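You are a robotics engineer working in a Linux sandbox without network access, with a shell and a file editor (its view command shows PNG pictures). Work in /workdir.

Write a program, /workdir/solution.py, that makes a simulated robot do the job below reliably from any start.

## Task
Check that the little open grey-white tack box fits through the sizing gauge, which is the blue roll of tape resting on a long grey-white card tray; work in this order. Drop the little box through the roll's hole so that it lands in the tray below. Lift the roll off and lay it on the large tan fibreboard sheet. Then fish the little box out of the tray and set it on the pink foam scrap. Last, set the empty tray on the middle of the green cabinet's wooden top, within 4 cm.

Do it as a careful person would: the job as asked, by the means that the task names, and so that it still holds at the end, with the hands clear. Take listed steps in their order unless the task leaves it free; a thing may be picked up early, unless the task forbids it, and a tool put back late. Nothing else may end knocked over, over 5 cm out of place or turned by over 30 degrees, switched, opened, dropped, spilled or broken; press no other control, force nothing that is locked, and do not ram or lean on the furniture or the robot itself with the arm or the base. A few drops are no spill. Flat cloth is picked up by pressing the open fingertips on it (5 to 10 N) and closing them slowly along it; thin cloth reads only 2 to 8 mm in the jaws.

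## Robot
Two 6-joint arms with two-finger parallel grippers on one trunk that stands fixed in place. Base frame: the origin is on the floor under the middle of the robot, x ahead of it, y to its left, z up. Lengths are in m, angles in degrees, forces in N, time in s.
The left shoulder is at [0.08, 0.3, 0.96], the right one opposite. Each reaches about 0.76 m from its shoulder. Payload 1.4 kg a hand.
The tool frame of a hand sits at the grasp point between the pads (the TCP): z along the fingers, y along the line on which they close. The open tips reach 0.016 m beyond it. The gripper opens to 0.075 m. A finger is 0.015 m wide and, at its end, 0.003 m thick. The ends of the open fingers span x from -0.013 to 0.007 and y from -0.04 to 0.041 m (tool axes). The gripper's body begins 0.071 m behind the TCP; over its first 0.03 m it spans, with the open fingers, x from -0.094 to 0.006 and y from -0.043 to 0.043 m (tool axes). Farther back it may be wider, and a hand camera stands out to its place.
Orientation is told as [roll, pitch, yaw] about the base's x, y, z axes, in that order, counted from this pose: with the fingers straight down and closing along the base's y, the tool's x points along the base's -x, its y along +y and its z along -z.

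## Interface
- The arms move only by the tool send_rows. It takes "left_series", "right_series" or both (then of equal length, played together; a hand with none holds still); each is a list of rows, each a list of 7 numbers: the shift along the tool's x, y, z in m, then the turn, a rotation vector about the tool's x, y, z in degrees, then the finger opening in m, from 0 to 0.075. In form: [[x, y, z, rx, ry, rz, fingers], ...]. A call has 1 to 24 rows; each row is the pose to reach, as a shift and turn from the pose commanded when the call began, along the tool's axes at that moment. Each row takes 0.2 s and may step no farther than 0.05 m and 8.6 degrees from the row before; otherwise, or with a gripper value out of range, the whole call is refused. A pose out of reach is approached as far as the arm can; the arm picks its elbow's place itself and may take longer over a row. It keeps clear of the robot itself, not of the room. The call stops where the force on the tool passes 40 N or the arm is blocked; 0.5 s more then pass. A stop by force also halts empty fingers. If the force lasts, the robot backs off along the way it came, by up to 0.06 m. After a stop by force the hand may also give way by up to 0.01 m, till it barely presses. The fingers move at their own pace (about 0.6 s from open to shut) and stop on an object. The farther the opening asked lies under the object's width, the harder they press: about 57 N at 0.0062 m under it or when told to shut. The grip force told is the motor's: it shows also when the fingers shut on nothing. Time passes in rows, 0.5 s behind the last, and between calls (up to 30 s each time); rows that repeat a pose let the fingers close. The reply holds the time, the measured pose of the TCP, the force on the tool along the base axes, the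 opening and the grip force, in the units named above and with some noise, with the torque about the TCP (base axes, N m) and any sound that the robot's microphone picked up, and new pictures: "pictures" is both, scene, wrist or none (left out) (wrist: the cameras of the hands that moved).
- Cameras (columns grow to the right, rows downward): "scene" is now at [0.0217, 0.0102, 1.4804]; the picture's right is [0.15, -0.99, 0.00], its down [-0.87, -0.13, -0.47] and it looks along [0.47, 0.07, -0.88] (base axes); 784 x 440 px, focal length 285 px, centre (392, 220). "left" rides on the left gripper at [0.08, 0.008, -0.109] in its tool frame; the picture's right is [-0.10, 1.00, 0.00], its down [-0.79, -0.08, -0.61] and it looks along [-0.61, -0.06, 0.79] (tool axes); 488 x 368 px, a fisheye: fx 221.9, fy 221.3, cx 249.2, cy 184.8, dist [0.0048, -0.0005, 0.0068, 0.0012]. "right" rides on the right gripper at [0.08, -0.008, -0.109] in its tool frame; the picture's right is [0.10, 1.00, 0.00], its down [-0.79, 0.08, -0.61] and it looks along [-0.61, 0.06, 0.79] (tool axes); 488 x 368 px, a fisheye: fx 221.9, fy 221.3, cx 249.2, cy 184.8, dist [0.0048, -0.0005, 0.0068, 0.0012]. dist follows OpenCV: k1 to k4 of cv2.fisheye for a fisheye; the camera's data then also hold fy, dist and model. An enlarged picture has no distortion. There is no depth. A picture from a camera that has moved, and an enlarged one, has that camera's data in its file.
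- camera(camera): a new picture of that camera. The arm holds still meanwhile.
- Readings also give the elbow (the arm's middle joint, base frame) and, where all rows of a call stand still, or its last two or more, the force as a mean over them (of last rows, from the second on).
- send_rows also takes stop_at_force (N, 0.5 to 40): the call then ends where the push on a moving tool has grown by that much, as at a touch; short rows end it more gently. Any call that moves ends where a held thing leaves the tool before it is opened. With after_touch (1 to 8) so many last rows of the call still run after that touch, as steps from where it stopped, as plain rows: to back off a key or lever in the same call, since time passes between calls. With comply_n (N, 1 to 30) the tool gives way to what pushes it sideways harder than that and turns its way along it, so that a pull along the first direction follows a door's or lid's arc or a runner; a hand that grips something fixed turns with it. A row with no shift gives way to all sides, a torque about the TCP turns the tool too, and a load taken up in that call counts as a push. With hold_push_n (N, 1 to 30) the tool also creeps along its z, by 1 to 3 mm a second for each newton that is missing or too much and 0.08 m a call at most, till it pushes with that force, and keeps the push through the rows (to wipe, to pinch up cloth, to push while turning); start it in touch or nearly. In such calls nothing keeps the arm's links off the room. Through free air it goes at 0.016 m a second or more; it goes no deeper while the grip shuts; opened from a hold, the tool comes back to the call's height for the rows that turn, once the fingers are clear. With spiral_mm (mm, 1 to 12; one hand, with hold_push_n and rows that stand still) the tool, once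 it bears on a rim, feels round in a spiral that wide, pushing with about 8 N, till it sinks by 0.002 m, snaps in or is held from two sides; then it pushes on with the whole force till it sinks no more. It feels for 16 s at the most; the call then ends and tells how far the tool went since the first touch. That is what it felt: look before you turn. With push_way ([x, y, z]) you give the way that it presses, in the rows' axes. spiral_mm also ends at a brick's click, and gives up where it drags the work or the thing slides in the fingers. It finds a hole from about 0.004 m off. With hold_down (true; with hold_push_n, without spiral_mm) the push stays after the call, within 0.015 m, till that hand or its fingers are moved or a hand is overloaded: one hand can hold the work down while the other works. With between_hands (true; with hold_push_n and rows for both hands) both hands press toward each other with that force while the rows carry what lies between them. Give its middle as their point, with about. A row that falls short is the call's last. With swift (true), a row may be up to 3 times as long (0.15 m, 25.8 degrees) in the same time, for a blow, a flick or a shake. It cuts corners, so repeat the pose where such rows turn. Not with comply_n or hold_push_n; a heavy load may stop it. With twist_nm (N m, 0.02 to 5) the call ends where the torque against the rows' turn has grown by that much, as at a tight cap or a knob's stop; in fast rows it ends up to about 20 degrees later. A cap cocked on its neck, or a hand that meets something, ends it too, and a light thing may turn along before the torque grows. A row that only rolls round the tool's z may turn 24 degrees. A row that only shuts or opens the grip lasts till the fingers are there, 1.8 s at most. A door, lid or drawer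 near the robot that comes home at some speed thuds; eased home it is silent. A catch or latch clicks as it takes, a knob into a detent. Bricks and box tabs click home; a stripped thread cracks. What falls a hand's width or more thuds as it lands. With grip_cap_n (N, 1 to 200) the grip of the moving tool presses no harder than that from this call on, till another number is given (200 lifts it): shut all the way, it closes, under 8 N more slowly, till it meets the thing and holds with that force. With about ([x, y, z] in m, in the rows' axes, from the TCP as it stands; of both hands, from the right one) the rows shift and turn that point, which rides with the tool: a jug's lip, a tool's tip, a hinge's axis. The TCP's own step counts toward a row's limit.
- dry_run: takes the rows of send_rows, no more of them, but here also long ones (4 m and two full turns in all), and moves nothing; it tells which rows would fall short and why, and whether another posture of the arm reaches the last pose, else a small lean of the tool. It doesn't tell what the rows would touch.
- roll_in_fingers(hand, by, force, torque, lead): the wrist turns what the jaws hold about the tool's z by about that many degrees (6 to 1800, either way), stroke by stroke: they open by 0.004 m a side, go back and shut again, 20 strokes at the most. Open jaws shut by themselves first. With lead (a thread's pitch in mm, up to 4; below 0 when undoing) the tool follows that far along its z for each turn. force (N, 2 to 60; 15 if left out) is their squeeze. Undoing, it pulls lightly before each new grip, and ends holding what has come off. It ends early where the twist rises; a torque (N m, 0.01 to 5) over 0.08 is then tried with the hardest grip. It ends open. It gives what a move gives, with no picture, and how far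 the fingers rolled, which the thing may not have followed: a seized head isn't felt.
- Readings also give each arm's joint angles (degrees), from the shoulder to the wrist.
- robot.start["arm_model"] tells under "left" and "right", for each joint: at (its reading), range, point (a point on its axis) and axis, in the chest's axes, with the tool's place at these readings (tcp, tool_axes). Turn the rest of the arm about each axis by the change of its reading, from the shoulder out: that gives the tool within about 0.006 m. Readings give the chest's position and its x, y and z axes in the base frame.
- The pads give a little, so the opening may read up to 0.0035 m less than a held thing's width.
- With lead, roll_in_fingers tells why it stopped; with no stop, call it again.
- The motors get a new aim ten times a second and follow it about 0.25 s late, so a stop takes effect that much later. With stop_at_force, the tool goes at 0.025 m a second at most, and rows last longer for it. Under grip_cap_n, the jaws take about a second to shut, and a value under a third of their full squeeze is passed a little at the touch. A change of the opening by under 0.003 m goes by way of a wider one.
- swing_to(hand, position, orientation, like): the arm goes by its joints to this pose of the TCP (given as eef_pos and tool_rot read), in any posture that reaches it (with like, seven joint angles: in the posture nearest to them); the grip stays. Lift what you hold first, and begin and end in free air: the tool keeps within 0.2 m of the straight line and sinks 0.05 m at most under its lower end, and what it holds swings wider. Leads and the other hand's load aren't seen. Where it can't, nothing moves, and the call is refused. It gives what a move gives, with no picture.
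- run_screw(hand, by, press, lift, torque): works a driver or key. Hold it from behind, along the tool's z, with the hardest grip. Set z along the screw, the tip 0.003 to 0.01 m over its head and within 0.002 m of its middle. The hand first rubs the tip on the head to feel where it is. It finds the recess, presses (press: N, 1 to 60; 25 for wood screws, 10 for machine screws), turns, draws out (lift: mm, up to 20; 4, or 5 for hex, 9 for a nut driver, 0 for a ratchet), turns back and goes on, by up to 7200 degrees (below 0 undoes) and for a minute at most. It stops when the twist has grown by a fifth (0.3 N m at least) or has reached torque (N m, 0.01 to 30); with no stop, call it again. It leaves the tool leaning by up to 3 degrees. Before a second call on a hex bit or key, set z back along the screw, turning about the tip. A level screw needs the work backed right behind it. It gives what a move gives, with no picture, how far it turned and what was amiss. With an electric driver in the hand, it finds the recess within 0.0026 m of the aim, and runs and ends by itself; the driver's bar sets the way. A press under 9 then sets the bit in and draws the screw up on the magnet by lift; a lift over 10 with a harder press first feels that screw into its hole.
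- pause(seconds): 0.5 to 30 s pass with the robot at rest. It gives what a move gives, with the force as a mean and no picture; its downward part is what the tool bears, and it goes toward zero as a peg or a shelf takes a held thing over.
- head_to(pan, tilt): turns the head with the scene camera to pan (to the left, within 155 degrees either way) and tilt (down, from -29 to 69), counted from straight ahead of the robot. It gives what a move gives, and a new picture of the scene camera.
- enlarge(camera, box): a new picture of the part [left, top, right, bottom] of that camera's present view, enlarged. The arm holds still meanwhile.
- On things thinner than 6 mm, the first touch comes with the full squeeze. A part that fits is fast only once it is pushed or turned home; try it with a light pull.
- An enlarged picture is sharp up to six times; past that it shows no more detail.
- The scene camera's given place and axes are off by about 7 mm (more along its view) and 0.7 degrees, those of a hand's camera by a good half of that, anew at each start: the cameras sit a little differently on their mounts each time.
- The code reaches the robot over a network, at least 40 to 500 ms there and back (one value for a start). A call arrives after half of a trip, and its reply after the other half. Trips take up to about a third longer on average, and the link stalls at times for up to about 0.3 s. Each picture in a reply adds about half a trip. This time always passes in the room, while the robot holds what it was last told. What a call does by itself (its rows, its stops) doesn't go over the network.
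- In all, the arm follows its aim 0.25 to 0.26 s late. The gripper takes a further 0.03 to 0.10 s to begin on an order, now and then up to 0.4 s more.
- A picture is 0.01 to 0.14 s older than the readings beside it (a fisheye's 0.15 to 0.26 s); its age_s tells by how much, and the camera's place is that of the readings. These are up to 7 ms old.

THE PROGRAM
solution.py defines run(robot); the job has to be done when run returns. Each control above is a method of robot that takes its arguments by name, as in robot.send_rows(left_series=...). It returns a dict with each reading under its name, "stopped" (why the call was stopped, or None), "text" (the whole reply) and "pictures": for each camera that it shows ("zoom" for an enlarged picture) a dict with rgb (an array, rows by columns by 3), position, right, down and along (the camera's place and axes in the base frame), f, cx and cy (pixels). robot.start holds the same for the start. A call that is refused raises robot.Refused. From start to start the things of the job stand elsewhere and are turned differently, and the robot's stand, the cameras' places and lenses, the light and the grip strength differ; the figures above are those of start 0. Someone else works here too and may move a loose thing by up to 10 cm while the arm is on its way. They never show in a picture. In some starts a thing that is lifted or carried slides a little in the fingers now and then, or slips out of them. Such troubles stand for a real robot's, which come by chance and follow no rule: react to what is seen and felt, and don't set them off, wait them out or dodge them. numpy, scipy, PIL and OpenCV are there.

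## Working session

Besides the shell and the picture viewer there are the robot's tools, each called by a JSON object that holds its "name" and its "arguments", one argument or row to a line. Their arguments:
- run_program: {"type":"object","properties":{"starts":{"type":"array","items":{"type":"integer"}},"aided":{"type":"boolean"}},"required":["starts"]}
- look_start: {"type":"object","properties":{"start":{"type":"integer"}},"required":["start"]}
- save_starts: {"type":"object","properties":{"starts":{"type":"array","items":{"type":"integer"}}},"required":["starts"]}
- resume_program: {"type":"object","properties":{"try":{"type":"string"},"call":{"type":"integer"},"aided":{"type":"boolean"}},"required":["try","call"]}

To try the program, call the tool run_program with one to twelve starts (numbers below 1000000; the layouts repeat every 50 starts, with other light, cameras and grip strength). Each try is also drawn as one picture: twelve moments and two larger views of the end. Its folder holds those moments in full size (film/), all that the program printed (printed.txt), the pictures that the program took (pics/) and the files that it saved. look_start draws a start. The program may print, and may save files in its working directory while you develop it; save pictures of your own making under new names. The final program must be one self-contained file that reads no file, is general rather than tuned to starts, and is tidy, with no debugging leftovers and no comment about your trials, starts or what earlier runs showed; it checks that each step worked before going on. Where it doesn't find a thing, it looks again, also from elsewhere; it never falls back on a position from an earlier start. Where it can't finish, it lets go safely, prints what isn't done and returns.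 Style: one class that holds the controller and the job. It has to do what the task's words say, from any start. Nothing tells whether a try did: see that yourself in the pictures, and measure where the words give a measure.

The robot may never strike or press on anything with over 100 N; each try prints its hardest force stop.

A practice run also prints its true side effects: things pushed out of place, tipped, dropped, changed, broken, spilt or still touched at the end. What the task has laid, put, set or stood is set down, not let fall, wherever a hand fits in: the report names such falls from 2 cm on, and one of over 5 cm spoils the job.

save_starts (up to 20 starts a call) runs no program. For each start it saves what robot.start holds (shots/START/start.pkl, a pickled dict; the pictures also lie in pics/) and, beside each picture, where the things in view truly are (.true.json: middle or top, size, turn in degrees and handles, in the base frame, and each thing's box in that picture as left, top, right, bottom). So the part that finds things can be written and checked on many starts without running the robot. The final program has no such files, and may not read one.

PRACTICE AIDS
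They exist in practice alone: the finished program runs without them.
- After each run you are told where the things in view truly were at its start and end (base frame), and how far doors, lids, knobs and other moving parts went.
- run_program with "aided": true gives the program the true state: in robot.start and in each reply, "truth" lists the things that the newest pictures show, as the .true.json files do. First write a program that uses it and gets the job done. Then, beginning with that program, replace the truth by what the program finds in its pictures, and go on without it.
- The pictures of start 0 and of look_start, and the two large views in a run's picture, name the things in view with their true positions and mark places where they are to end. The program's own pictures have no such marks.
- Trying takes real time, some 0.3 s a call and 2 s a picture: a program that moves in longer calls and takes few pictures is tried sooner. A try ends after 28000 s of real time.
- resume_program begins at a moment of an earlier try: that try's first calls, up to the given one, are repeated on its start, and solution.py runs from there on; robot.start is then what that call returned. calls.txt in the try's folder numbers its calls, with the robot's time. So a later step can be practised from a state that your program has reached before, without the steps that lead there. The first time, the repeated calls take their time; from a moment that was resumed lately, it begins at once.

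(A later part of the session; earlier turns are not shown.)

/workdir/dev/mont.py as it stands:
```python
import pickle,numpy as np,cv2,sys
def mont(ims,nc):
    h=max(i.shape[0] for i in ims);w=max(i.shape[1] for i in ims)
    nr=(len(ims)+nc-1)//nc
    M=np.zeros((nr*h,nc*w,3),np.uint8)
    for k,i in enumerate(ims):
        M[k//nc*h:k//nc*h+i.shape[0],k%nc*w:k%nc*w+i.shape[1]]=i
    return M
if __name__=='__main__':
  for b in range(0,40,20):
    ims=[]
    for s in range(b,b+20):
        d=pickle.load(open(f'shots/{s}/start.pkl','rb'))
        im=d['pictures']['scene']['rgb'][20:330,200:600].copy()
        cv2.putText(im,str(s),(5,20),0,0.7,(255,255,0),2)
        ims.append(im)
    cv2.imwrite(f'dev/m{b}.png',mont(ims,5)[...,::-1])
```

View /workdir/dev/m0.png

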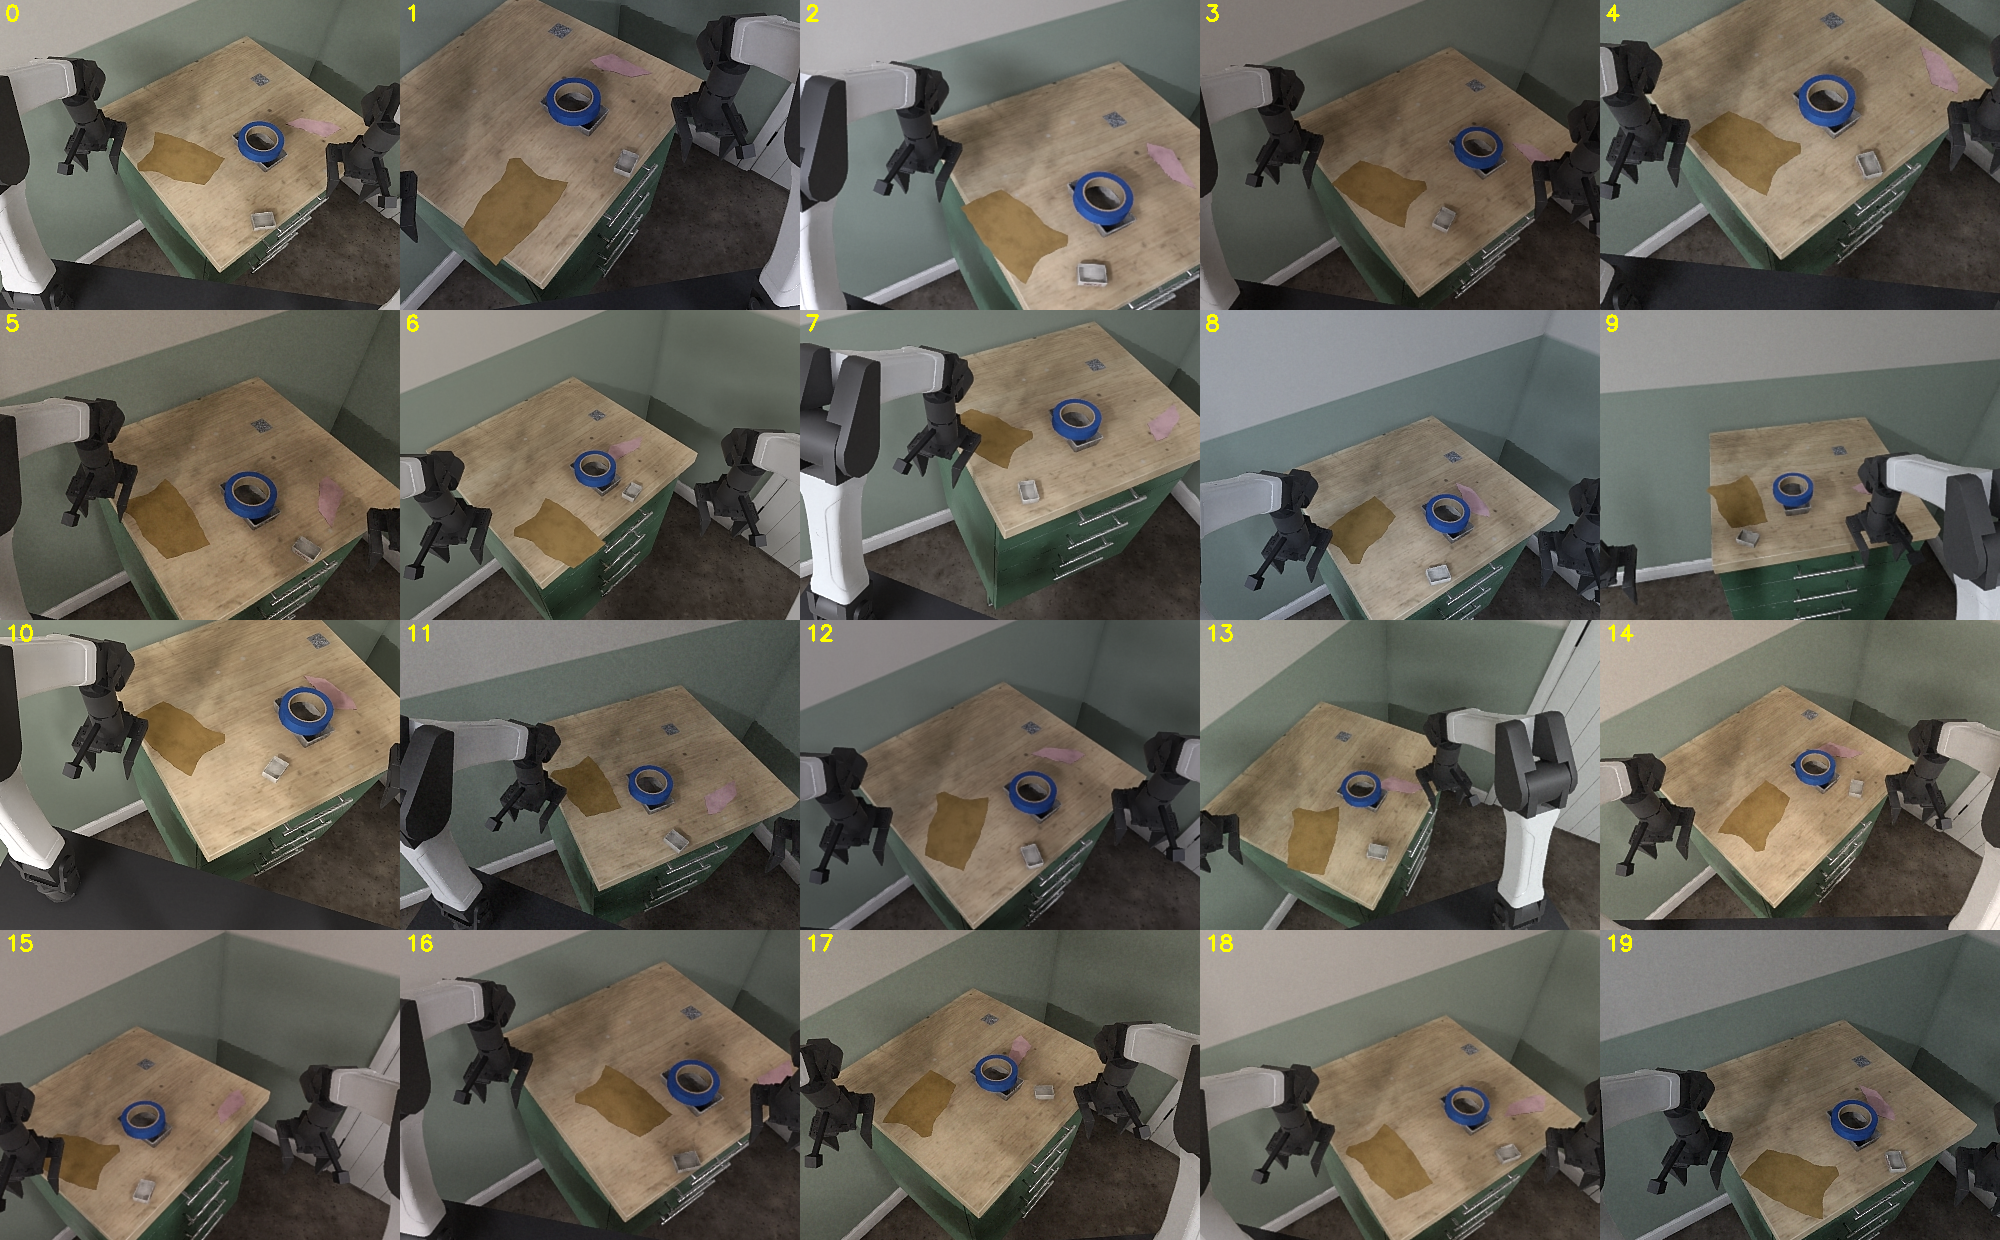

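View /workdir/dev/m20.png

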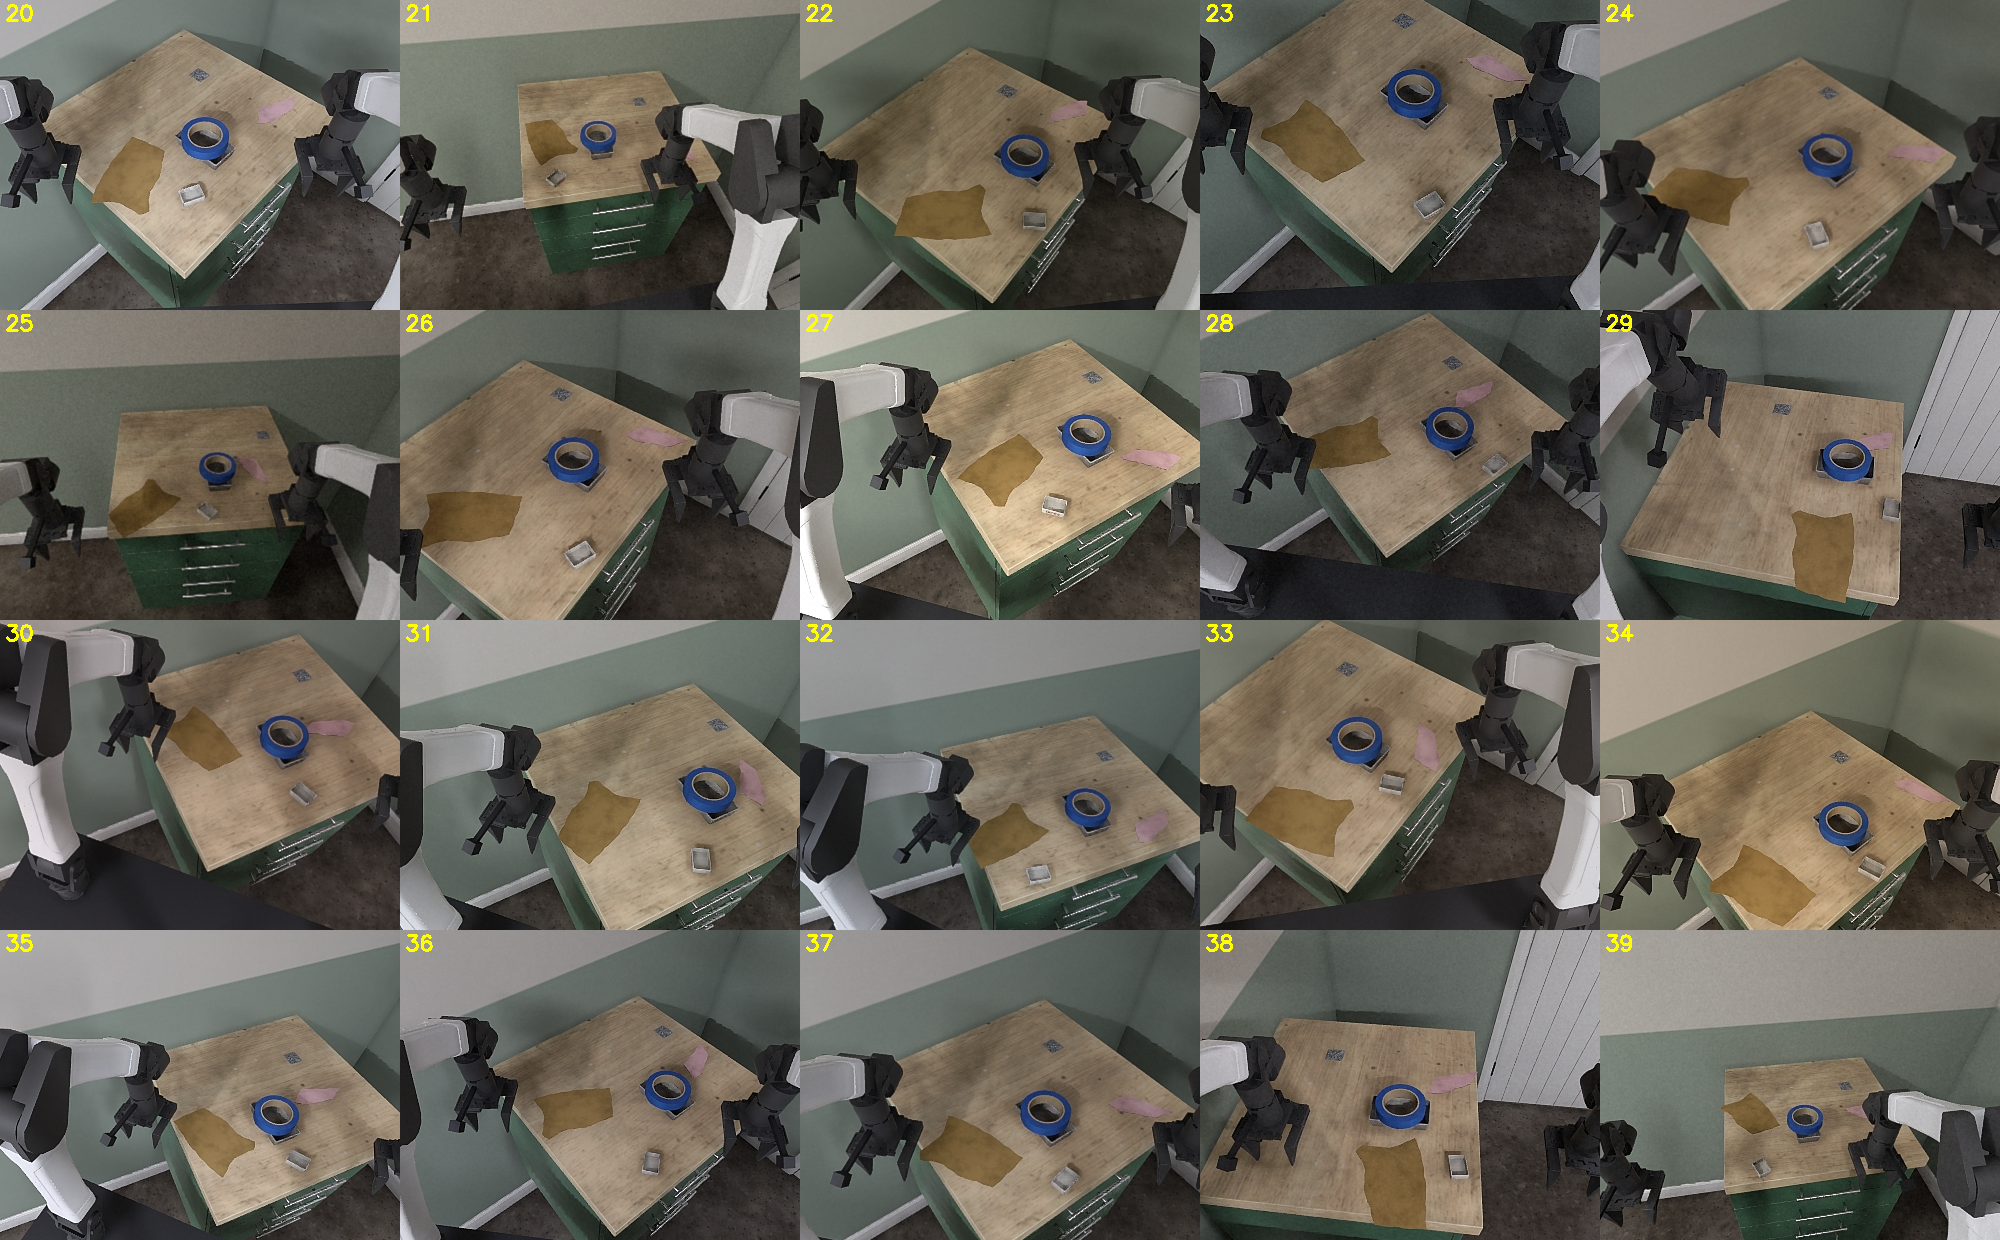

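```bash
cd /workdir; cat > dev/summ.py <<'E'
import json,pickle,glob,numpy as np
sh={'small tack box':'box','white card tray':'tray','tan fibreboard sheet':'sheet','pink foam offcut':'foam','green cabinet worktop':'top','packet of tacks':'pk'}
for s in range(40):
    T={}
    for c in ['left','right','scene']:
        for t in json.load(open(f'shots/{s}/pics/000_{c}.true.json'))['things']: T[t['name']]=t
    d=pickle.load(open(f'shots/{s}/start.pkl','rb'))
    o=f"{s} "
    for n,k in sh.items():
        if n in T:
            t=T[n];p=t.get('centre',t.get('top'))
            o+=f"{k} {p[0]:.2f},{p[1]:.2f},{t['yaw']:.0f} "
    print(o,T['green cabinet worktop']['top'][2],[n for n in T if n not in sh and 'drawer' not in n and n!='masking tape'])
E
python3 dev/summ.py
```

```text
0 box 0.31,-0.11,105 tray 0.51,-0.09,-135 sheet 0.46,0.12,62 foam 0.62,-0.24,-135 top 0.61,-0.03,-45 pk 0.80,-0.09,-135  0.87 []
1 box 0.41,-0.14,147 tray 0.55,-0.06,-135 sheet 0.36,0.09,-55 foam 0.68,-0.19,19 top 0.61,0.04,-45  0.87 []
2 box 0.33,-0.07,-75 tray 0.48,-0.06,-135 sheet 0.38,0.08,-135 foam 0.66,-0.20,0 top 0.61,-0.03,-45 pk 0.77,-0.06,-135  0.87 []
3 box 0.35,-0.06,159 tray 0.55,-0.12,-135 sheet 0.42,0.09,-126 foam 0.57,-0.28,-171 top 0.61,-0.03,-45  0.87 []
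4 box 0.38,-0.10,-157 tray 0.51,-0.01,-135 sheet 0.41,0.13,-135 foam 0.65,-0.25,163 top 0.61,0.04,-45  0.87 []
5 box 0.41,-0.14,-118 tray 0.50,-0.01,-135 sheet 0.42,0.18,33 foam 0.56,-0.19,-43 top 0.61,0.04,-45  0.87 []
6 box 0.52,-0.10,147 tray 0.57,0.01,-135 sheet 0.39,0.10,40 foam 0.70,-0.08,87 top 0.68,0.11,-45  0.87 []
7 box 0.43,0.10,31 tray 0.65,0.06,-135 sheet 0.57,0.24,-119 foam 0.77,-0.16,123 top 0.75,0.11,-45  0.87 []
8 box 0.37,-0.03,116 tray 0.54,-0.03,-135 sheet 0.47,0.19,138 foam 0.64,-0.09,175 top 0.64,0.08,-45  0.87 []
9 box 0.53,0.01,59 tray 0.65,-0.14,-180 sheet 0.68,0.03,0 foam 0.64,-0.39,23 top 0.76,-0.20,-90  0.87 []
10 box 0.42,-0.03,161 tray 0.56,-0.06,-135 sheet 0.45,0.19,-129 foam 0.68,-0.12,-163 top 0.61,0.04,-45  0.87 []
11 box 0.40,-0.05,65 tray 0.52,0.05,-135 sheet 0.48,0.23,36 foam 0.58,-0.14,114 top 0.64,0.08,-45  0.87 []
12 box 0.34,-0.07,-158 tray 0.50,-0.06,-135 sheet 0.43,0.12,-21 foam 0.68,-0.14,-133 top 0.61,0.04,-45  0.87 []
13 box 0.32,-0.07,-121 tray 0.50,-0.08,-135 sheet 0.43,0.09,-32 foam 0.51,-0.20,22 top 0.61,-0.03,-45 pk 0.79,-0.08,-135  0.87 []
14 box 0.51,-0.18,163 tray 0.56,-0.06,-135 sheet 0.42,0.09,135 foam 0.66,-0.15,37 top 0.61,0.04,-45  0.87 []
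15 box 0.38,0.07,-21 tray 0.57,0.07,-135 sheet 0.50,0.23,-131 foam 0.63,-0.17,-76 top 0.68,0.11,-45  0.87 []
16 box 0.32,-0.13,113 tray 0.51,-0.13,-135 sheet 0.45,0.03,45 foam 0.59,-0.34,104 top 0.61,-0.03,-45 pk 0.79,-0.13,-135  0.87 []
17 box 0.54,-0.17,86 tray 0.58,-0.05,-135 sheet 0.52,0.14,137 foam 0.71,-0.12,-59 top 0.64,0.01,-45  0.87 []
18 box 0.45,-0.17,123 tray 0.56,-0.06,-135 sheet 0.38,0.12,35 foam 0.62,-0.23,-95 top 0.61,0.04,-45  0.87 []
19 box 0.47,-0.13,-162 tray 0.55,-0.02,-135 sheet 0.38,0.09,-115 foam 0.66,-0.07,177 top 0.64,0.08,-45  0.87 []
20 box 0.40,-0.01,110 tray 0.54,-0.04,-135 sheet 0.46,0.13,147 foam 0.68,-0.24,84 top 0.64,0.01,-45  0.87 []Traceback (most recent call last):
  File "/workdir/dev/summ.py", line 13, in <module>
    print(o,T['green cabinet worktop']['top'][2],[n for n in T if n not in sh and 'drawer' not in n and n!='masking tape'])
            ~^^^^^^^^^^^^^^^^^^^^^^^^^
KeyError: 'green cabinet worktop'
```

```bash
cd /workdir; sed -i "s/T\['green cabinet worktop'\]\['top'\]\[2\]/T['white card tray']['centre'][2], d['left_eef_pos'][::2], d['right_eef_pos'][::2]/" dev/summ.py; python3 dev/summ.py | tail -19; python3 - <<'E'
import pickle
for s in [0,9,21,29,38]:
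    d=pickle.load(open(f'/workdir/shots/{s}/start.pkl','rb'))
    print(s,d['left_eef_pos'],d['right_eef_pos'],d['left_tool_rot'],d['right_tool_rot'],d['pictures']['scene']['position'],d['pictures']['left']['f'],d['pictures']['right']['f'],d['pictures']['right']['dist'])
E
```

```text
21 box 0.53,-0.00,-51 tray 0.65,-0.15,-180 sheet 0.70,-0.00,-179 foam 0.60,-0.43,-34  0.885 [0.3977, 0.8857] [0.398, 0.8847] []
22 box 0.34,-0.13,80 tray 0.50,-0.13,-135 sheet 0.40,0.05,-106 foam 0.68,-0.29,-106 top 0.61,-0.03,-45 pk 0.79,-0.13,-135  0.885 [0.3975, 0.8861] [0.3988, 0.8848] []
23 box 0.30,-0.10,-61 tray 0.55,-0.09,-135 sheet 0.47,0.14,27 foam 0.65,-0.29,15 top 0.61,-0.03,-45  0.885 [0.3984, 0.8854] [0.3977, 0.8843] []
24 box 0.40,-0.01,-157 tray 0.59,-0.03,-135 sheet 0.50,0.24,-119 foam 0.65,-0.24,-126 top 0.64,0.08,-45  0.885 [0.3025, 0.8875] [0.3975, 0.884] []
25 box 0.51,-0.08,39 tray 0.65,-0.13,-180 sheet 0.56,0.10,-63 foam 0.67,-0.26,-19 top 0.76,-0.10,-90  0.885 [0.3968, 0.8848] [0.3971, 0.8843] []
26 box 0.34,-0.04,115 tray 0.56,-0.06,-135 sheet 0.46,0.18,69 foam 0.63,-0.28,27 top 0.61,0.04,-45  0.885 [0.3065, 0.8844] [0.3939, 0.8843] []
27 box 0.43,-0.02,-92 tray 0.62,-0.06,-135 sheet 0.50,0.11,137 foam 0.62,-0.22,-122 top 0.68,0.04,-45  0.885 [0.3974, 0.8853] [0.3981, 0.8843] []
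28 box 0.44,-0.18,-43 tray 0.51,-0.06,-135 sheet 0.47,0.18,-80 foam 0.68,-0.12,92 top 0.61,0.04,-45  0.885 [0.3061, 0.8845] [0.3976, 0.8833] []
29 box 0.50,-0.11,-3 tray 0.60,0.01,-90 sheet 0.38,0.04,-8 foam 0.71,-0.05,-96 top 0.60,0.16,0 pk 0.80,0.21,-90  0.885 [0.4959, 1.0365] [0.3966, 0.8839] []
30 box 0.43,-0.10,62 tray 0.55,-0.02,-135 sheet 0.50,0.19,46 foam 0.66,-0.12,-104 top 0.61,0.04,-45  0.885 [0.3935, 0.8914] [0.3975, 0.8847] []
31 box 0.39,-0.08,-168 tray 0.56,-0.06,-135 sheet 0.44,0.16,-27 foam 0.65,-0.16,158 top 0.61,0.04,-45  0.885 [0.3069, 0.8844] [0.3991, 0.8843] []
32 box 0.36,0.07,126 tray 0.58,0.02,-135 sheet 0.45,0.19,-43 foam 0.63,-0.16,115 top 0.68,0.11,-45  0.885 [0.3051, 0.885] [0.3989, 0.8847] []
33 box 0.40,-0.07,68 tray 0.51,-0.01,-135 sheet 0.36,0.11,-132 foam 0.50,-0.17,136 top 0.61,0.04,-45  0.885 [0.3058, 0.8853] [0.3989, 0.8845] []
34 box 0.40,-0.13,62 tray 0.50,-0.07,-135 sheet 0.34,0.12,47 foam 0.66,-0.28,19 top 0.61,0.04,-45  0.885 [0.308, 0.8852] [0.3979, 0.8846] []
35 box 0.40,-0.08,78 tray 0.49,0.00,-135 sheet 0.39,0.12,-131 foam 0.65,-0.09,87 top 0.61,0.04,-45  0.885 [0.3075, 0.8846] [0.3986, 0.8843] []
36 box 0.35,-0.09,-6 tray 0.55,-0.12,-135 sheet 0.48,0.11,98 foam 0.71,-0.23,123 top 0.61,-0.03,-45  0.885 [0.3978, 0.8866] [0.3984, 0.8853] []
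37 box 0.36,-0.07,-35 tray 0.51,-0.01,-135 sheet 0.39,0.15,55 foam 0.60,-0.24,44 top 0.61,0.04,-45  0.885 [0.3067, 0.8852] [0.3981, 0.8845] []
38 box 0.42,-0.08,9 tray 0.55,0.05,-90 sheet 0.39,0.06,0 foam 0.68,-0.07,80 top 0.60,0.16,0 pk 0.75,0.25,-90  0.885 [0.394, 0.8909] [0.3963, 0.884] []
39 box 0.51,-0.01,-157 tray 0.65,-0.16,-180 sheet 0.76,0.02,14 foam 0.68,-0.39,12  0.885 [0.3975, 0.886] [0.3986, 0.8845] []
0 [0.3975, 0.302, 0.8857] [0.3987, -0.2997, 0.8847] [0.1, -0.1, -0.1] [-0.4, -0.4, 0.6] [0.0217 0.0102 1.4804] 221.9 221.9 [ 0.0048 -0.0005  0.0068  0.0012]
9 [0.3972, 0.301, 0.8857] [0.3983, -0.3, 0.8841] [-0.5, -0.1, 0.0] [-0.5, -0.2, 0.5] [ 0.037  -0.0155  1.4992] 221.9 221.9 [ 0.0048 -0.0005  0.0068  0.0012]
21 [0.3977, 0.3, 0.8857] [0.398, -0.2994, 0.8847] [0.4, -0.2, -0.4] [0.4, -0.2, 0.2] [ 0.0288 -0.0131  1.488 ] 221.9 221.9 [ 0.0048 -0.0005  0.0068  0.0012]
29 [0.4959, 0.3031, 1.0365] [0.3966, -0.2973, 0.8839] [0.5, -28.7, 0.0] [0.4, 0.1, 0.6] [0.0293 0.0159 1.4891] 221.9 221.9 [ 0.0048 -0.0005  0.0068  0.0012]
38 [0.394, 0.2978, 0.8909] [0.3963, -0.3017, 0.884] [-0.4, 0.7, -0.4] [0.0, 0.2, 0.0] [0.0336 0.0097 1.4932] 221.9 221.9 [ 0.0048 -0.0005  0.0068  0.0012]
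```

```bash
cd /workdir; cat > dev/lay.py <<'E'
import json,pickle,numpy as np,os
sh={'small tack box':'box','white card tray':'tray','tan fibreboard sheet':'sheet','pink foam offcut':'foam','green cabinet worktop':'top','packet of tacks':'pk','masking tape':'roll'}
def layout(s):
    T={}
    for c in ['left','right','scene']:
        for t in json.load(open(f'/workdir/shots/{s}/pics/000_{c}.true.json'))['things']:
            if t['name'] in sh: T[sh[t['name']]]=(np.array(t.get('centre',t.get('top'))),t['yaw'])
    if 'top' not in T: T['top']=(np.array([0.758,-0.2,0.87]),-90.)
    return T
if __name__=='__main__':
  for s in range(40):
    T=layout(s);o=f'{s:2d} '
    for k in ['box','tray','sheet','foam','top']:
        p=T[k][0]
        o+=f"{k} L{np.hypot(p[0]-.06,p[1]-.3):.2f} R{np.hypot(p[0]-.06,p[1]+.3):.2f} | "
    print(o)
E
python3 dev/lay.py
cat > solution.py <<'E'
import numpy as np, pickle, os, sys
from scipy.spatial.transform import Rotation as Rot
def run(robot):
    print(os.getcwd(), os.path.exists('/workdir/dev'), [m for m in dir(robot) if not m.startswith('_')])
    out=[]
    def keep(n,r): out.append((n,r)); return r
    r=keep('z',robot.enlarge(camera='scene',box=[415,125,505,205])); print(r['text']); print({k:v for k,v in r['pictures']['zoom'].items() if k!='rgb'}, r['pictures']['zoom']['rgb'].shape)
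    r=keep('z',robot.enlarge(camera='scene',box=[430,220,500,260]))
    r=keep('z',robot.enlarge(camera='right',box=[60,120,400,368]));print({k:v for k,v in r['pictures']['zoom'].items() if k!='rgb'}, r['pictures']['zoom']['rgb'].shape)
    r=keep('m',robot.send_rows(right_series=[[0,0,-0.03*k,0,0,0,0.075] for k in range(1,5)])); print(r['text'])
    for pos,ori in [([0.45,-0.05,1.05],[0,-30,0]),([0.45,-0.05,1.15],[0,-100,0]),([0.4,0.05,1.15],[80,0,0]),([0.4,0.0,1.1],[0,0,90])]:
        try:
            r=keep('s',robot.swing_to(hand='right',position=pos,orientation=ori)); print(r['text'])
        except robot.Refused as e:
            print('refused',e); continue
        c=robot.start['pictures']['scene']
        d=np.array(r['right_eef_pos'])-c['position']
        u=c['cx']+c['f']*d@c['right']/(d@c['along']); v=c['cy']+c['f']*d@c['down']/(d@c['along'])
        r=keep('z',robot.enlarge(camera='scene',box=[int(u-100),int(max(0,v-100)),int(u+140),int(v+100)]))
    r=robot.dry_run(right_series=[[-0.5,0,0,0,0,0,0.075]]); print(r)
    pickle.dump(out,open('log.pkl','wb'))
E
```

```text
 0 box L0.48 R0.32 | tray L0.60 R0.50 | sheet L0.44 R0.58 | foam L0.78 R0.57 | top L0.64 R0.61 | 
 1 box L0.56 R0.38 | tray L0.61 R0.55 | sheet L0.37 R0.49 | foam L0.79 R0.63 | top L0.61 R0.64 | 
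 2 box L0.46 R0.36 | tray L0.55 R0.49 | sheet L0.39 R0.50 | foam L0.78 R0.61 | top L0.64 R0.61 | 
 3 box L0.46 R0.38 | tray L0.64 R0.52 | sheet L0.42 R0.53 | foam L0.77 R0.51 | top L0.64 R0.61 | 
 4 box L0.52 R0.38 | tray L0.54 R0.53 | sheet L0.38 R0.55 | foam L0.81 R0.59 | top L0.61 R0.64 | 
 5 box L0.56 R0.39 | tray L0.54 R0.53 | sheet L0.38 R0.60 | foam L0.70 R0.51 | top L0.61 R0.64 | 
 6 box L0.61 R0.50 | tray L0.59 R0.60 | sheet L0.38 R0.52 | foam L0.75 R0.68 | top L0.65 R0.74 | 
 7 box L0.42 R0.55 | tray L0.64 R0.69 | sheet L0.52 R0.74 | foam L0.85 R0.72 | top L0.71 R0.80 | 
 8 box L0.45 R0.42 | tray L0.58 R0.55 | sheet L0.42 R0.63 | foam L0.70 R0.61 | top L0.62 R0.69 | 
 9 box L0.55 R0.56 | tray L0.73 R0.61 | sheet L0.68 R0.70 | foam L0.90 R0.59 | top L0.86 R0.71 | 
10 box L0.49 R0.44 | tray L0.62 R0.55 | sheet L0.41 R0.62 | foam L0.74 R0.64 | top L0.61 R0.64 | 
11 box L0.49 R0.42 | tray L0.52 R0.57 | sheet L0.43 R0.68 | foam L0.68 R0.54 | top L0.62 R0.69 | 
12 box L0.46 R0.37 | tray L0.57 R0.50 | sheet L0.41 R0.56 | foam L0.76 R0.64 | top L0.61 R0.64 | 
13 box L0.45 R0.34 | tray L0.58 R0.50 | sheet L0.43 R0.53 | foam L0.67 R0.46 | top L0.64 R0.61 | 
14 box L0.66 R0.46 | tray L0.62 R0.55 | sheet L0.42 R0.53 | foam L0.75 R0.62 | top L0.61 R0.64 | 
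15 box L0.39 R0.49 | tray L0.56 R0.63 | sheet L0.44 R0.69 | foam L0.74 R0.59 | top L0.65 R0.74 | 
16 box L0.50 R0.31 | tray L0.62 R0.48 | sheet L0.48 R0.52 | foam L0.83 R0.53 | top L0.64 R0.61 | 
17 box L0.67 R0.49 | tray L0.63 R0.58 | sheet L0.49 R0.64 | foam L0.77 R0.67 | top L0.65 R0.66 | 
18 box L0.62 R0.41 | tray L0.62 R0.55 | sheet L0.37 R0.52 | foam L0.77 R0.57 | top L0.61 R0.64 | 
19 box L0.59 R0.45 | tray L0.58 R0.57 | sheet L0.38 R0.51 | foam L0.71 R0.65 | top L0.62 R0.69 | 
20 box L0.46 R0.45 | tray L0.59 R0.54 | sheet L0.43 R0.58 | foam L0.82 R0.62 | top L0.65 R0.66 | 
21 box L0.56 R0.56 | tray L0.74 R0.61 | sheet L0.71 R0.71 | foam L0.90 R0.55 | top L0.86 R0.71 | 
22 box L0.52 R0.33 | tray L0.62 R0.47 | sheet L0.42 R0.49 | foam L0.86 R0.62 | top L0.64 R0.61 | 
23 box L0.47 R0.32 | tray L0.62 R0.53 | sheet L0.44 R0.60 | foam L0.84 R0.59 | top L0.64 R0.61 | 
24 box L0.46 R0.44 | tray L0.62 R0.60 | sheet L0.45 R0.70 | foam L0.80 R0.60 | top L0.62 R0.69 | 
25 box L0.59 R0.50 | tray L0.73 R0.61 | sheet L0.54 R0.64 | foam L0.83 R0.62 | top L0.80 R0.73 | 
26 box L0.44 R0.38 | tray L0.61 R0.55 | sheet L0.42 R0.63 | foam L0.81 R0.57 | top L0.61 R0.64 | 
27 box L0.48 R0.46 | tray L0.67 R0.61 | sheet L0.48 R0.60 | foam L0.77 R0.57 | top L0.67 R0.70 | 
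28 box L0.61 R0.40 | tray L0.57 R0.51 | sheet L0.42 R0.63 | foam L0.75 R0.64 | top L0.61 R0.64 | 
29 box L0.60 R0.48 | tray L0.61 R0.62 | sheet L0.42 R0.47 | foam L0.74 R0.70 | top L0.56 R0.71 | 
30 box L0.54 R0.42 | tray L0.58 R0.57 | sheet L0.45 R0.66 | foam L0.73 R0.62 | top L0.61 R0.64 | 
31 box L0.50 R0.40 | tray L0.62 R0.55 | sheet L0.41 R0.60 | foam L0.75 R0.61 | top L0.61 R0.64 | 
32 box L0.38 R0.48 | tray L0.59 R0.61 | sheet L0.41 R0.63 | foam L0.73 R0.59 | top L0.65 R0.74 | 
33 box L0.51 R0.41 | tray L0.55 R0.53 | sheet L0.35 R0.51 | foam L0.65 R0.46 | top L0.61 R0.64 | 
34 box L0.55 R0.38 | tray L0.57 R0.50 | sheet L0.34 R0.50 | foam L0.83 R0.60 | top L0.61 R0.64 | 
35 box L0.51 R0.41 | tray L0.53 R0.53 | sheet L0.38 R0.54 | foam L0.71 R0.62 | top L0.61 R0.64 | 
36 box L0.49 R0.36 | tray L0.65 R0.52 | sheet L0.46 R0.59 | foam L0.84 R0.66 | top L0.64 R0.61 | 
37 box L0.48 R0.38 | tray L0.55 R0.53 | sheet L0.37 R0.56 | foam L0.76 R0.54 | top L0.61 R0.64 | 
38 box L0.53 R0.42 | tray L0.55 R0.60 | sheet L0.41 R0.48 | foam L0.72 R0.66 | top L0.56 R0.71 | 
39 box L0.54 R0.54 | tray L0.75 R0.61 | sheet L0.75 R0.77 | foam L0.93 R0.63 | top L0.86 R0.71 | 
```

{"name": "run_program", "arguments": {
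  "starts": [0],
  "aided": true
}}

```text
start 0: the program ran to its end; ended at 11 s after 12 calls; force stops 0; side effects: none; picture: runs/004_start0/film.png
truly, at the start (base frame, m): small tack box middle [0.31, -0.107, 0.878], turned 105.0 degrees; white card tray middle [0.514, -0.09, 0.885], turned -135.0 degrees; masking tape middle [0.514, -0.09, 0.912], turned -135.0 degrees; tan fibreboard sheet middle [0.457, 0.122, 0.871], turned 62.0 degrees; pink foam offcut middle [0.625, -0.24, 0.871], turned -135.0 degrees; green cabinet worktop top [0.607, -0.03, 0.87], turned -45.0 degrees; top green cabinet drawer middle [0.56, -0.076, 0.744], slid to 0.0 (shut 0.0, open 0.445); second green cabinet drawer middle [0.56, -0.076, 0.609], slid to 0.0 (shut 0.0, open 0.445); packet of tacks middle [0.797, -0.09, 0.873], turned -135.0 degrees
truly, at the end (base frame, m): small tack box middle [0.31, -0.107, 0.878], turned 105.0 degrees; white card tray middle [0.514, -0.09, 0.885], turned -135.0 degrees; masking tape middle [0.514, -0.09, 0.912], turned -135.0 degrees; tan fibreboard sheet middle [0.457, 0.122, 0.871], turned 62.0 degrees; pink foam offcut middle [0.625, -0.24, 0.871], turned -135.0 degrees; green cabinet worktop top [0.607, -0.03, 0.87], turned -45.0 degrees; top green cabinet drawer middle [0.56, -0.076, 0.744], slid to 0.0 (shut 0.0, open 0.445)
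truly, parts that move: top green cabinet drawer slides from 0 (shut) to 445 (open) mm: 0 at the start, 0 to 0 on the way, 0 at the end; second green cabinet drawer slides from 0 (shut) to 445 (open) mm: 0 at the start, 0 to 0 on the way, 0 at the end
_rot: [-178.6, -80.4, 178.7]
right_force: [3.8, 3.2, 1.0]
right_moment: [0.03, 0.04, 0.03]
right_finger_gap: 0.075
right_grip_force: 0.0
right_joint angles: [48.5, 0.9, 0.0, 121.1, -46.3, 137.5, -10.8]
right_elbow: [0.0759, -0.2821, 1.2241]
chest position: [-0.0001, 0.0, 0.96]
chest axes: [[1.0, 0.0, 0.0], [0.0, 1.0, 0.0], [0.0, 0.0, 1.0]]
head pan, tilt: [8.6, 61.7]
time: 9.6
left_eef_pos: [0.3976, 0.3022, 0.8857]
left_tool_rot: [0.1, -0.1, -0.1]
left_force: [0.6, 0.8, -0.5]
left_moment: [-0.01, -0.01, 0.05]
left_finger_gap: 0.075
left_grip_force: 0.0
left_joint angles: [-0.3, 26.7, 0.0, 93.1, 60.1, 90.1, -0.4]
left_elbow: [0.1992, 0.3011, 1.1958]
right_eef_pos: [0.3981, 0.0499, 1.1526]
right_tool_rot: [80.3, -0.9, 0.0]
right_force: [-5.7, -1.3, -3.9]
right_moment: [0.03, -0.1, -0.08]
right_finger_gap: 0.075
right_grip_force: 0.0
right_joint angles: [26.0, 18.3, 0.0, 86.0, 6.8, 27.7, 70.1]
right_elbow: [0.153, -0.2551, 1.211]
chest position: [-0.0001, 0.0, 0.96]
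chest axes: [[1.0, 0.0, 0.0], [0.0, 1.0, 0.0], [0.0, 0.0, 1.0]]
head pan, tilt: [8.6, 61.7]
refused it found no way there; nothing moved
{'stopped': None, 'text': 'right hand would fall short: row 1 (row 1: the arm is stretched; short by 0.38 m and 0.0 degrees; no clear posture reaches the last pose from here)', 'right hand would fall short': 'row 1 (row 1: the arm is stretched; short by 0.38 m and 0.0 degrees; no clear posture reaches the last pose from here)', 'truth': [{'name': 'small tack box', 'centre': [0.31, -0.107, 0.878], 'size': [0.05, 0.036, 0.016], 'yaw': 105.0, 'tilt': 0, 'foot_top_z': [0.87, 0.886]}, {'name': 'white card tray', 'centre': [0.514, -0.09, 0.885], 'size': [0.135, 0.075, 0.03], 'yaw': -135.0, 'tilt': 0, 'foot_top_z': [0.87, 0.9]}, {'name': 'masking tape', 'centre': [0.514, -0.09, 0.912], 'size': [0.112, 0.112, 0.025], 'yaw': -135.0, 'tilt': 0, 'foot_top_z': [0.9, 0.925]}, {'name': 'tan fibreboard sheet', 'centre': [0.457, 0.122, 0.871], 'size': [0.21, 0.164, 0.002], 'yaw': 62.0, 'tilt': 0, 'foot_top_z': [0.87, 0.872]}, {'name': 'pink foam offcut', 'centre': [0.625, -0.24, 0.871], 'size': [0.106, 0.111, 0.002], 'yaw': -135.0, 'tilt': 0, 'foot_top_z': [0.87, 0.872]}, {'name': 'green cabinet worktop', 'top': [0.607, -0.03, 0.87], 'size': [0.592, 0.56], 'yaw': -45.0}, {'name': 'top green cabinet drawer', 'centre': [0.56, -0.076, 0.744], 'handles': [[0.396, -0.24, 0.761]], 'moves': 'slides', 'axis': [-0.71, -0.71, 0.0], 'now': 0.0, 'shut_open': [0.0, 0.445]}], 'pictures': {}}
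```

```bash
cd /workdir/runs/004_start0; ls . pics film; head -c 2500 printed.txt; cat calls.txt; grep -E "right_(eef|tool|force|joint)" printed.txt; python3 - <<'E'
import cv2,glob,sys
sys.path.insert(0,'/workdir/dev')
from mont import mont
ims=[cv2.imread(f) for f in sorted(glob.glob('pics/*zoom*.png'))]
print([i.shape for i in ims])
cv2.imwrite('/workdir/dev/a.png',mont(ims,3))
E
```

```text
.:
calls.txt
film
film.png
log.pkl
pics
printed.txt
solution.py

film:
00_0s.png
01_0s.png
02_5s.png
03_5s.png
04_5s.png
05_5s.png
06_11s.png
07_11s.png
08_11s.png
09_11s.png
10_11s.png
11_11s.png

pics:
000_left.json
000_left.png
000_right.json
000_right.png
000_scene.json
000_scene.png
001_zoom.json
001_zoom.png
002_zoom.json
002_zoom.png
003_zoom.json
003_zoom.png
006_zoom.json
006_zoom.png
009_zoom.json
009_zoom.png
011_zoom.json
011_zoom.png
/workdir/runs/004_start0 True ['Refused', 'start']
5.50 times; it has an f, cx and cy of its own
{'position': array([0.0217, 0.0102, 1.4804]), 'right': array([ 0.1492, -0.9888,  0.    ]), 'down': array([-0.8707, -0.1314, -0.4739]), 'along': array([ 0.4686,  0.0707, -0.8806]), 'f': 1566.1, 'cx': 18.0, 'cy': 522.5, 'age_s': 0.04} (440, 784, 3)
{'position': array([ 0.318 , -0.3076,  0.9927]), 'right': array([-0.1096,  0.9939, -0.0101]), 'down': array([0.782 , 0.0925, 0.6164]), 'along': array([ 0.6135,  0.0596, -0.7874]), 'f': 149.6, 'cx': 320.7, 'cy': 167.0, 'age_s': 0.21} (488, 488, 3)
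time: 3.1
left_eef_pos: [0.3975, 0.3022, 0.8857]
left_tool_rot: [0.1, -0.1, -0.1]
left_force: [0.1, -0.6, -0.5]
left_moment: [0.01, -0.03, 0.02]
left_finger_gap: 0.075
left_grip_force: 0.0
left_joint angles: [-0.3, 26.7, 0.0, 93.1, 60.1, 90.1, -0.4]
left_elbow: [0.1988, 0.301, 1.196]
right_eef_pos: [0.3966, -0.2993, 1.0031]
right_tool_rot: [-0.4, -0.3, 0.8]
right_force: [-7.0, -0.3, -4.3]
right_moment: [0.02, -0.06, -0.01]
right_finger_gap: 0.075
right_grip_force: 0.0
right_joint angles: [0.4, 24.9, 0.0, 68.8, 86.0, 90.4, -0.4]
right_elbow: [0.1911, -0.2989, 1.1991]
right joints allow a turn about the tool's z of: [120.0, -120.0]
chest position: [-0.0001, 0.0, 0.96]
chest axes: [[1.0, 0.0, 0.0], [0.0, 1.0, 0.0], [0.0, 0.0, 1.0]]
head pan, tilt: [8.6, 61.7]
time: 4.6
left_eef_pos: [0.3975, 0.3025, 0.8857]
left_tool_rot: [0.1, -0.1, 0.0]
left_force: [0.4, -0.3, 0.2]
left_moment: [-0.01, 0.01, -0.03]
left_finger_gap: 0.075
left_grip_force: 0.0
left_joint angles: [-0.3, 26.7, 0.0, 93.1, 60.1, 90.1, -0.4]
left_elbow: [0.198, 0.3009, 1.1961]
right_eef_pos: [0.4471, -0.0485, 1.0525]
right_tool_rot: [0.2, -30.0, 0.5]
right_force: [3.0, 2.8, 3.7]
right_moment: [0.01, 0.09, 0.08]
right_finger_gap: 0.075
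right_grip_force: 0.1
right_joint angles: [36.2, 32.5, 0.0, 47.2, 75.0, 106.8, 31.8]
right_elbow: [0.191, -0.2039, 1.1829]
chest position: [-0.0001, 0.0, 0.96]
chest axes: [[1.0, 0.0, 0.0], [0.0, 1.0, 0.0], [0.0, 0.0, 1.0]]
head pan, tilt: [8.6, 61.7]
time: 7.2
left_eef_pos: [0.3975, 0.3022, 0.8857]
left_tool_rot: [0.1, -0.1, -0.1]
left_force: [0.2, 0.4, -0.1]
left_moment: [-0.02, -0.01, -0.02]
left_finger_gap: 0.075
left_grip_force: 0.0
left_joint angles: [-0.3, 26.7, 0.0, 93.1, 60.1, 90.1, -0.4]
left_elbow: [0.1992, 0.3011, 1.1958]
right_eef_pos: [0.4534, -0.0483, 1.1473]
right_tool_rot: [-178.6, -80.4, 178.7]
right_force: [3.8, 3.2, 1.0]
right_moment: [0.03, 0.04, 0.03]
right_finger_g1 0.2 s enlarge
2 0.7 s enlarge
3 1.3 s enlarge
4 3.1 s send_rows
5 4.6 s swing_to
6 5.0 s enlarge
7 7.2 s swing_to
8 7.6 s enlarge
9 9.6 s swing_to
10 10.0 s enlarge
11 10.9 s dry_run
right_eef_pos: [0.3966, -0.2993, 1.0031]
right_tool_rot: [-0.4, -0.3, 0.8]
right_force: [-7.0, -0.3, -4.3]
right_joint angles: [0.4, 24.9, 0.0, 68.8, 86.0, 90.4, -0.4]
right_eef_pos: [0.4471, -0.0485, 1.0525]
right_tool_rot: [0.2, -30.0, 0.5]
right_force: [3.0, 2.8, 3.7]
right_joint angles: [36.2, 32.5, 0.0, 47.2, 75.0, 106.8, 31.8]
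right_eef_pos: [0.4534, -0.0483, 1.1473]
right_tool_rot: [-178.6, -80.4, 178.7]
right_force: [3.8, 3.2, 1.0]
right_joint angles: [48.5, 0.9, 0.0, 121.1, -46.3, 137.5, -10.8]
right_eef_pos: [0.3981, 0.0499, 1.1526]
right_tool_rot: [80.3, -0.9, 0.0]
right_force: [-5.7, -1.3, -3.9]
right_joint angles: [26.0, 18.3, 0.0, 86.0, 6.8, 27.7, 70.1]
[(440, 784, 3), (440, 784, 3), (488, 488, 3), (440, 784, 3), (440, 784, 3), (440, 784, 3)]
```

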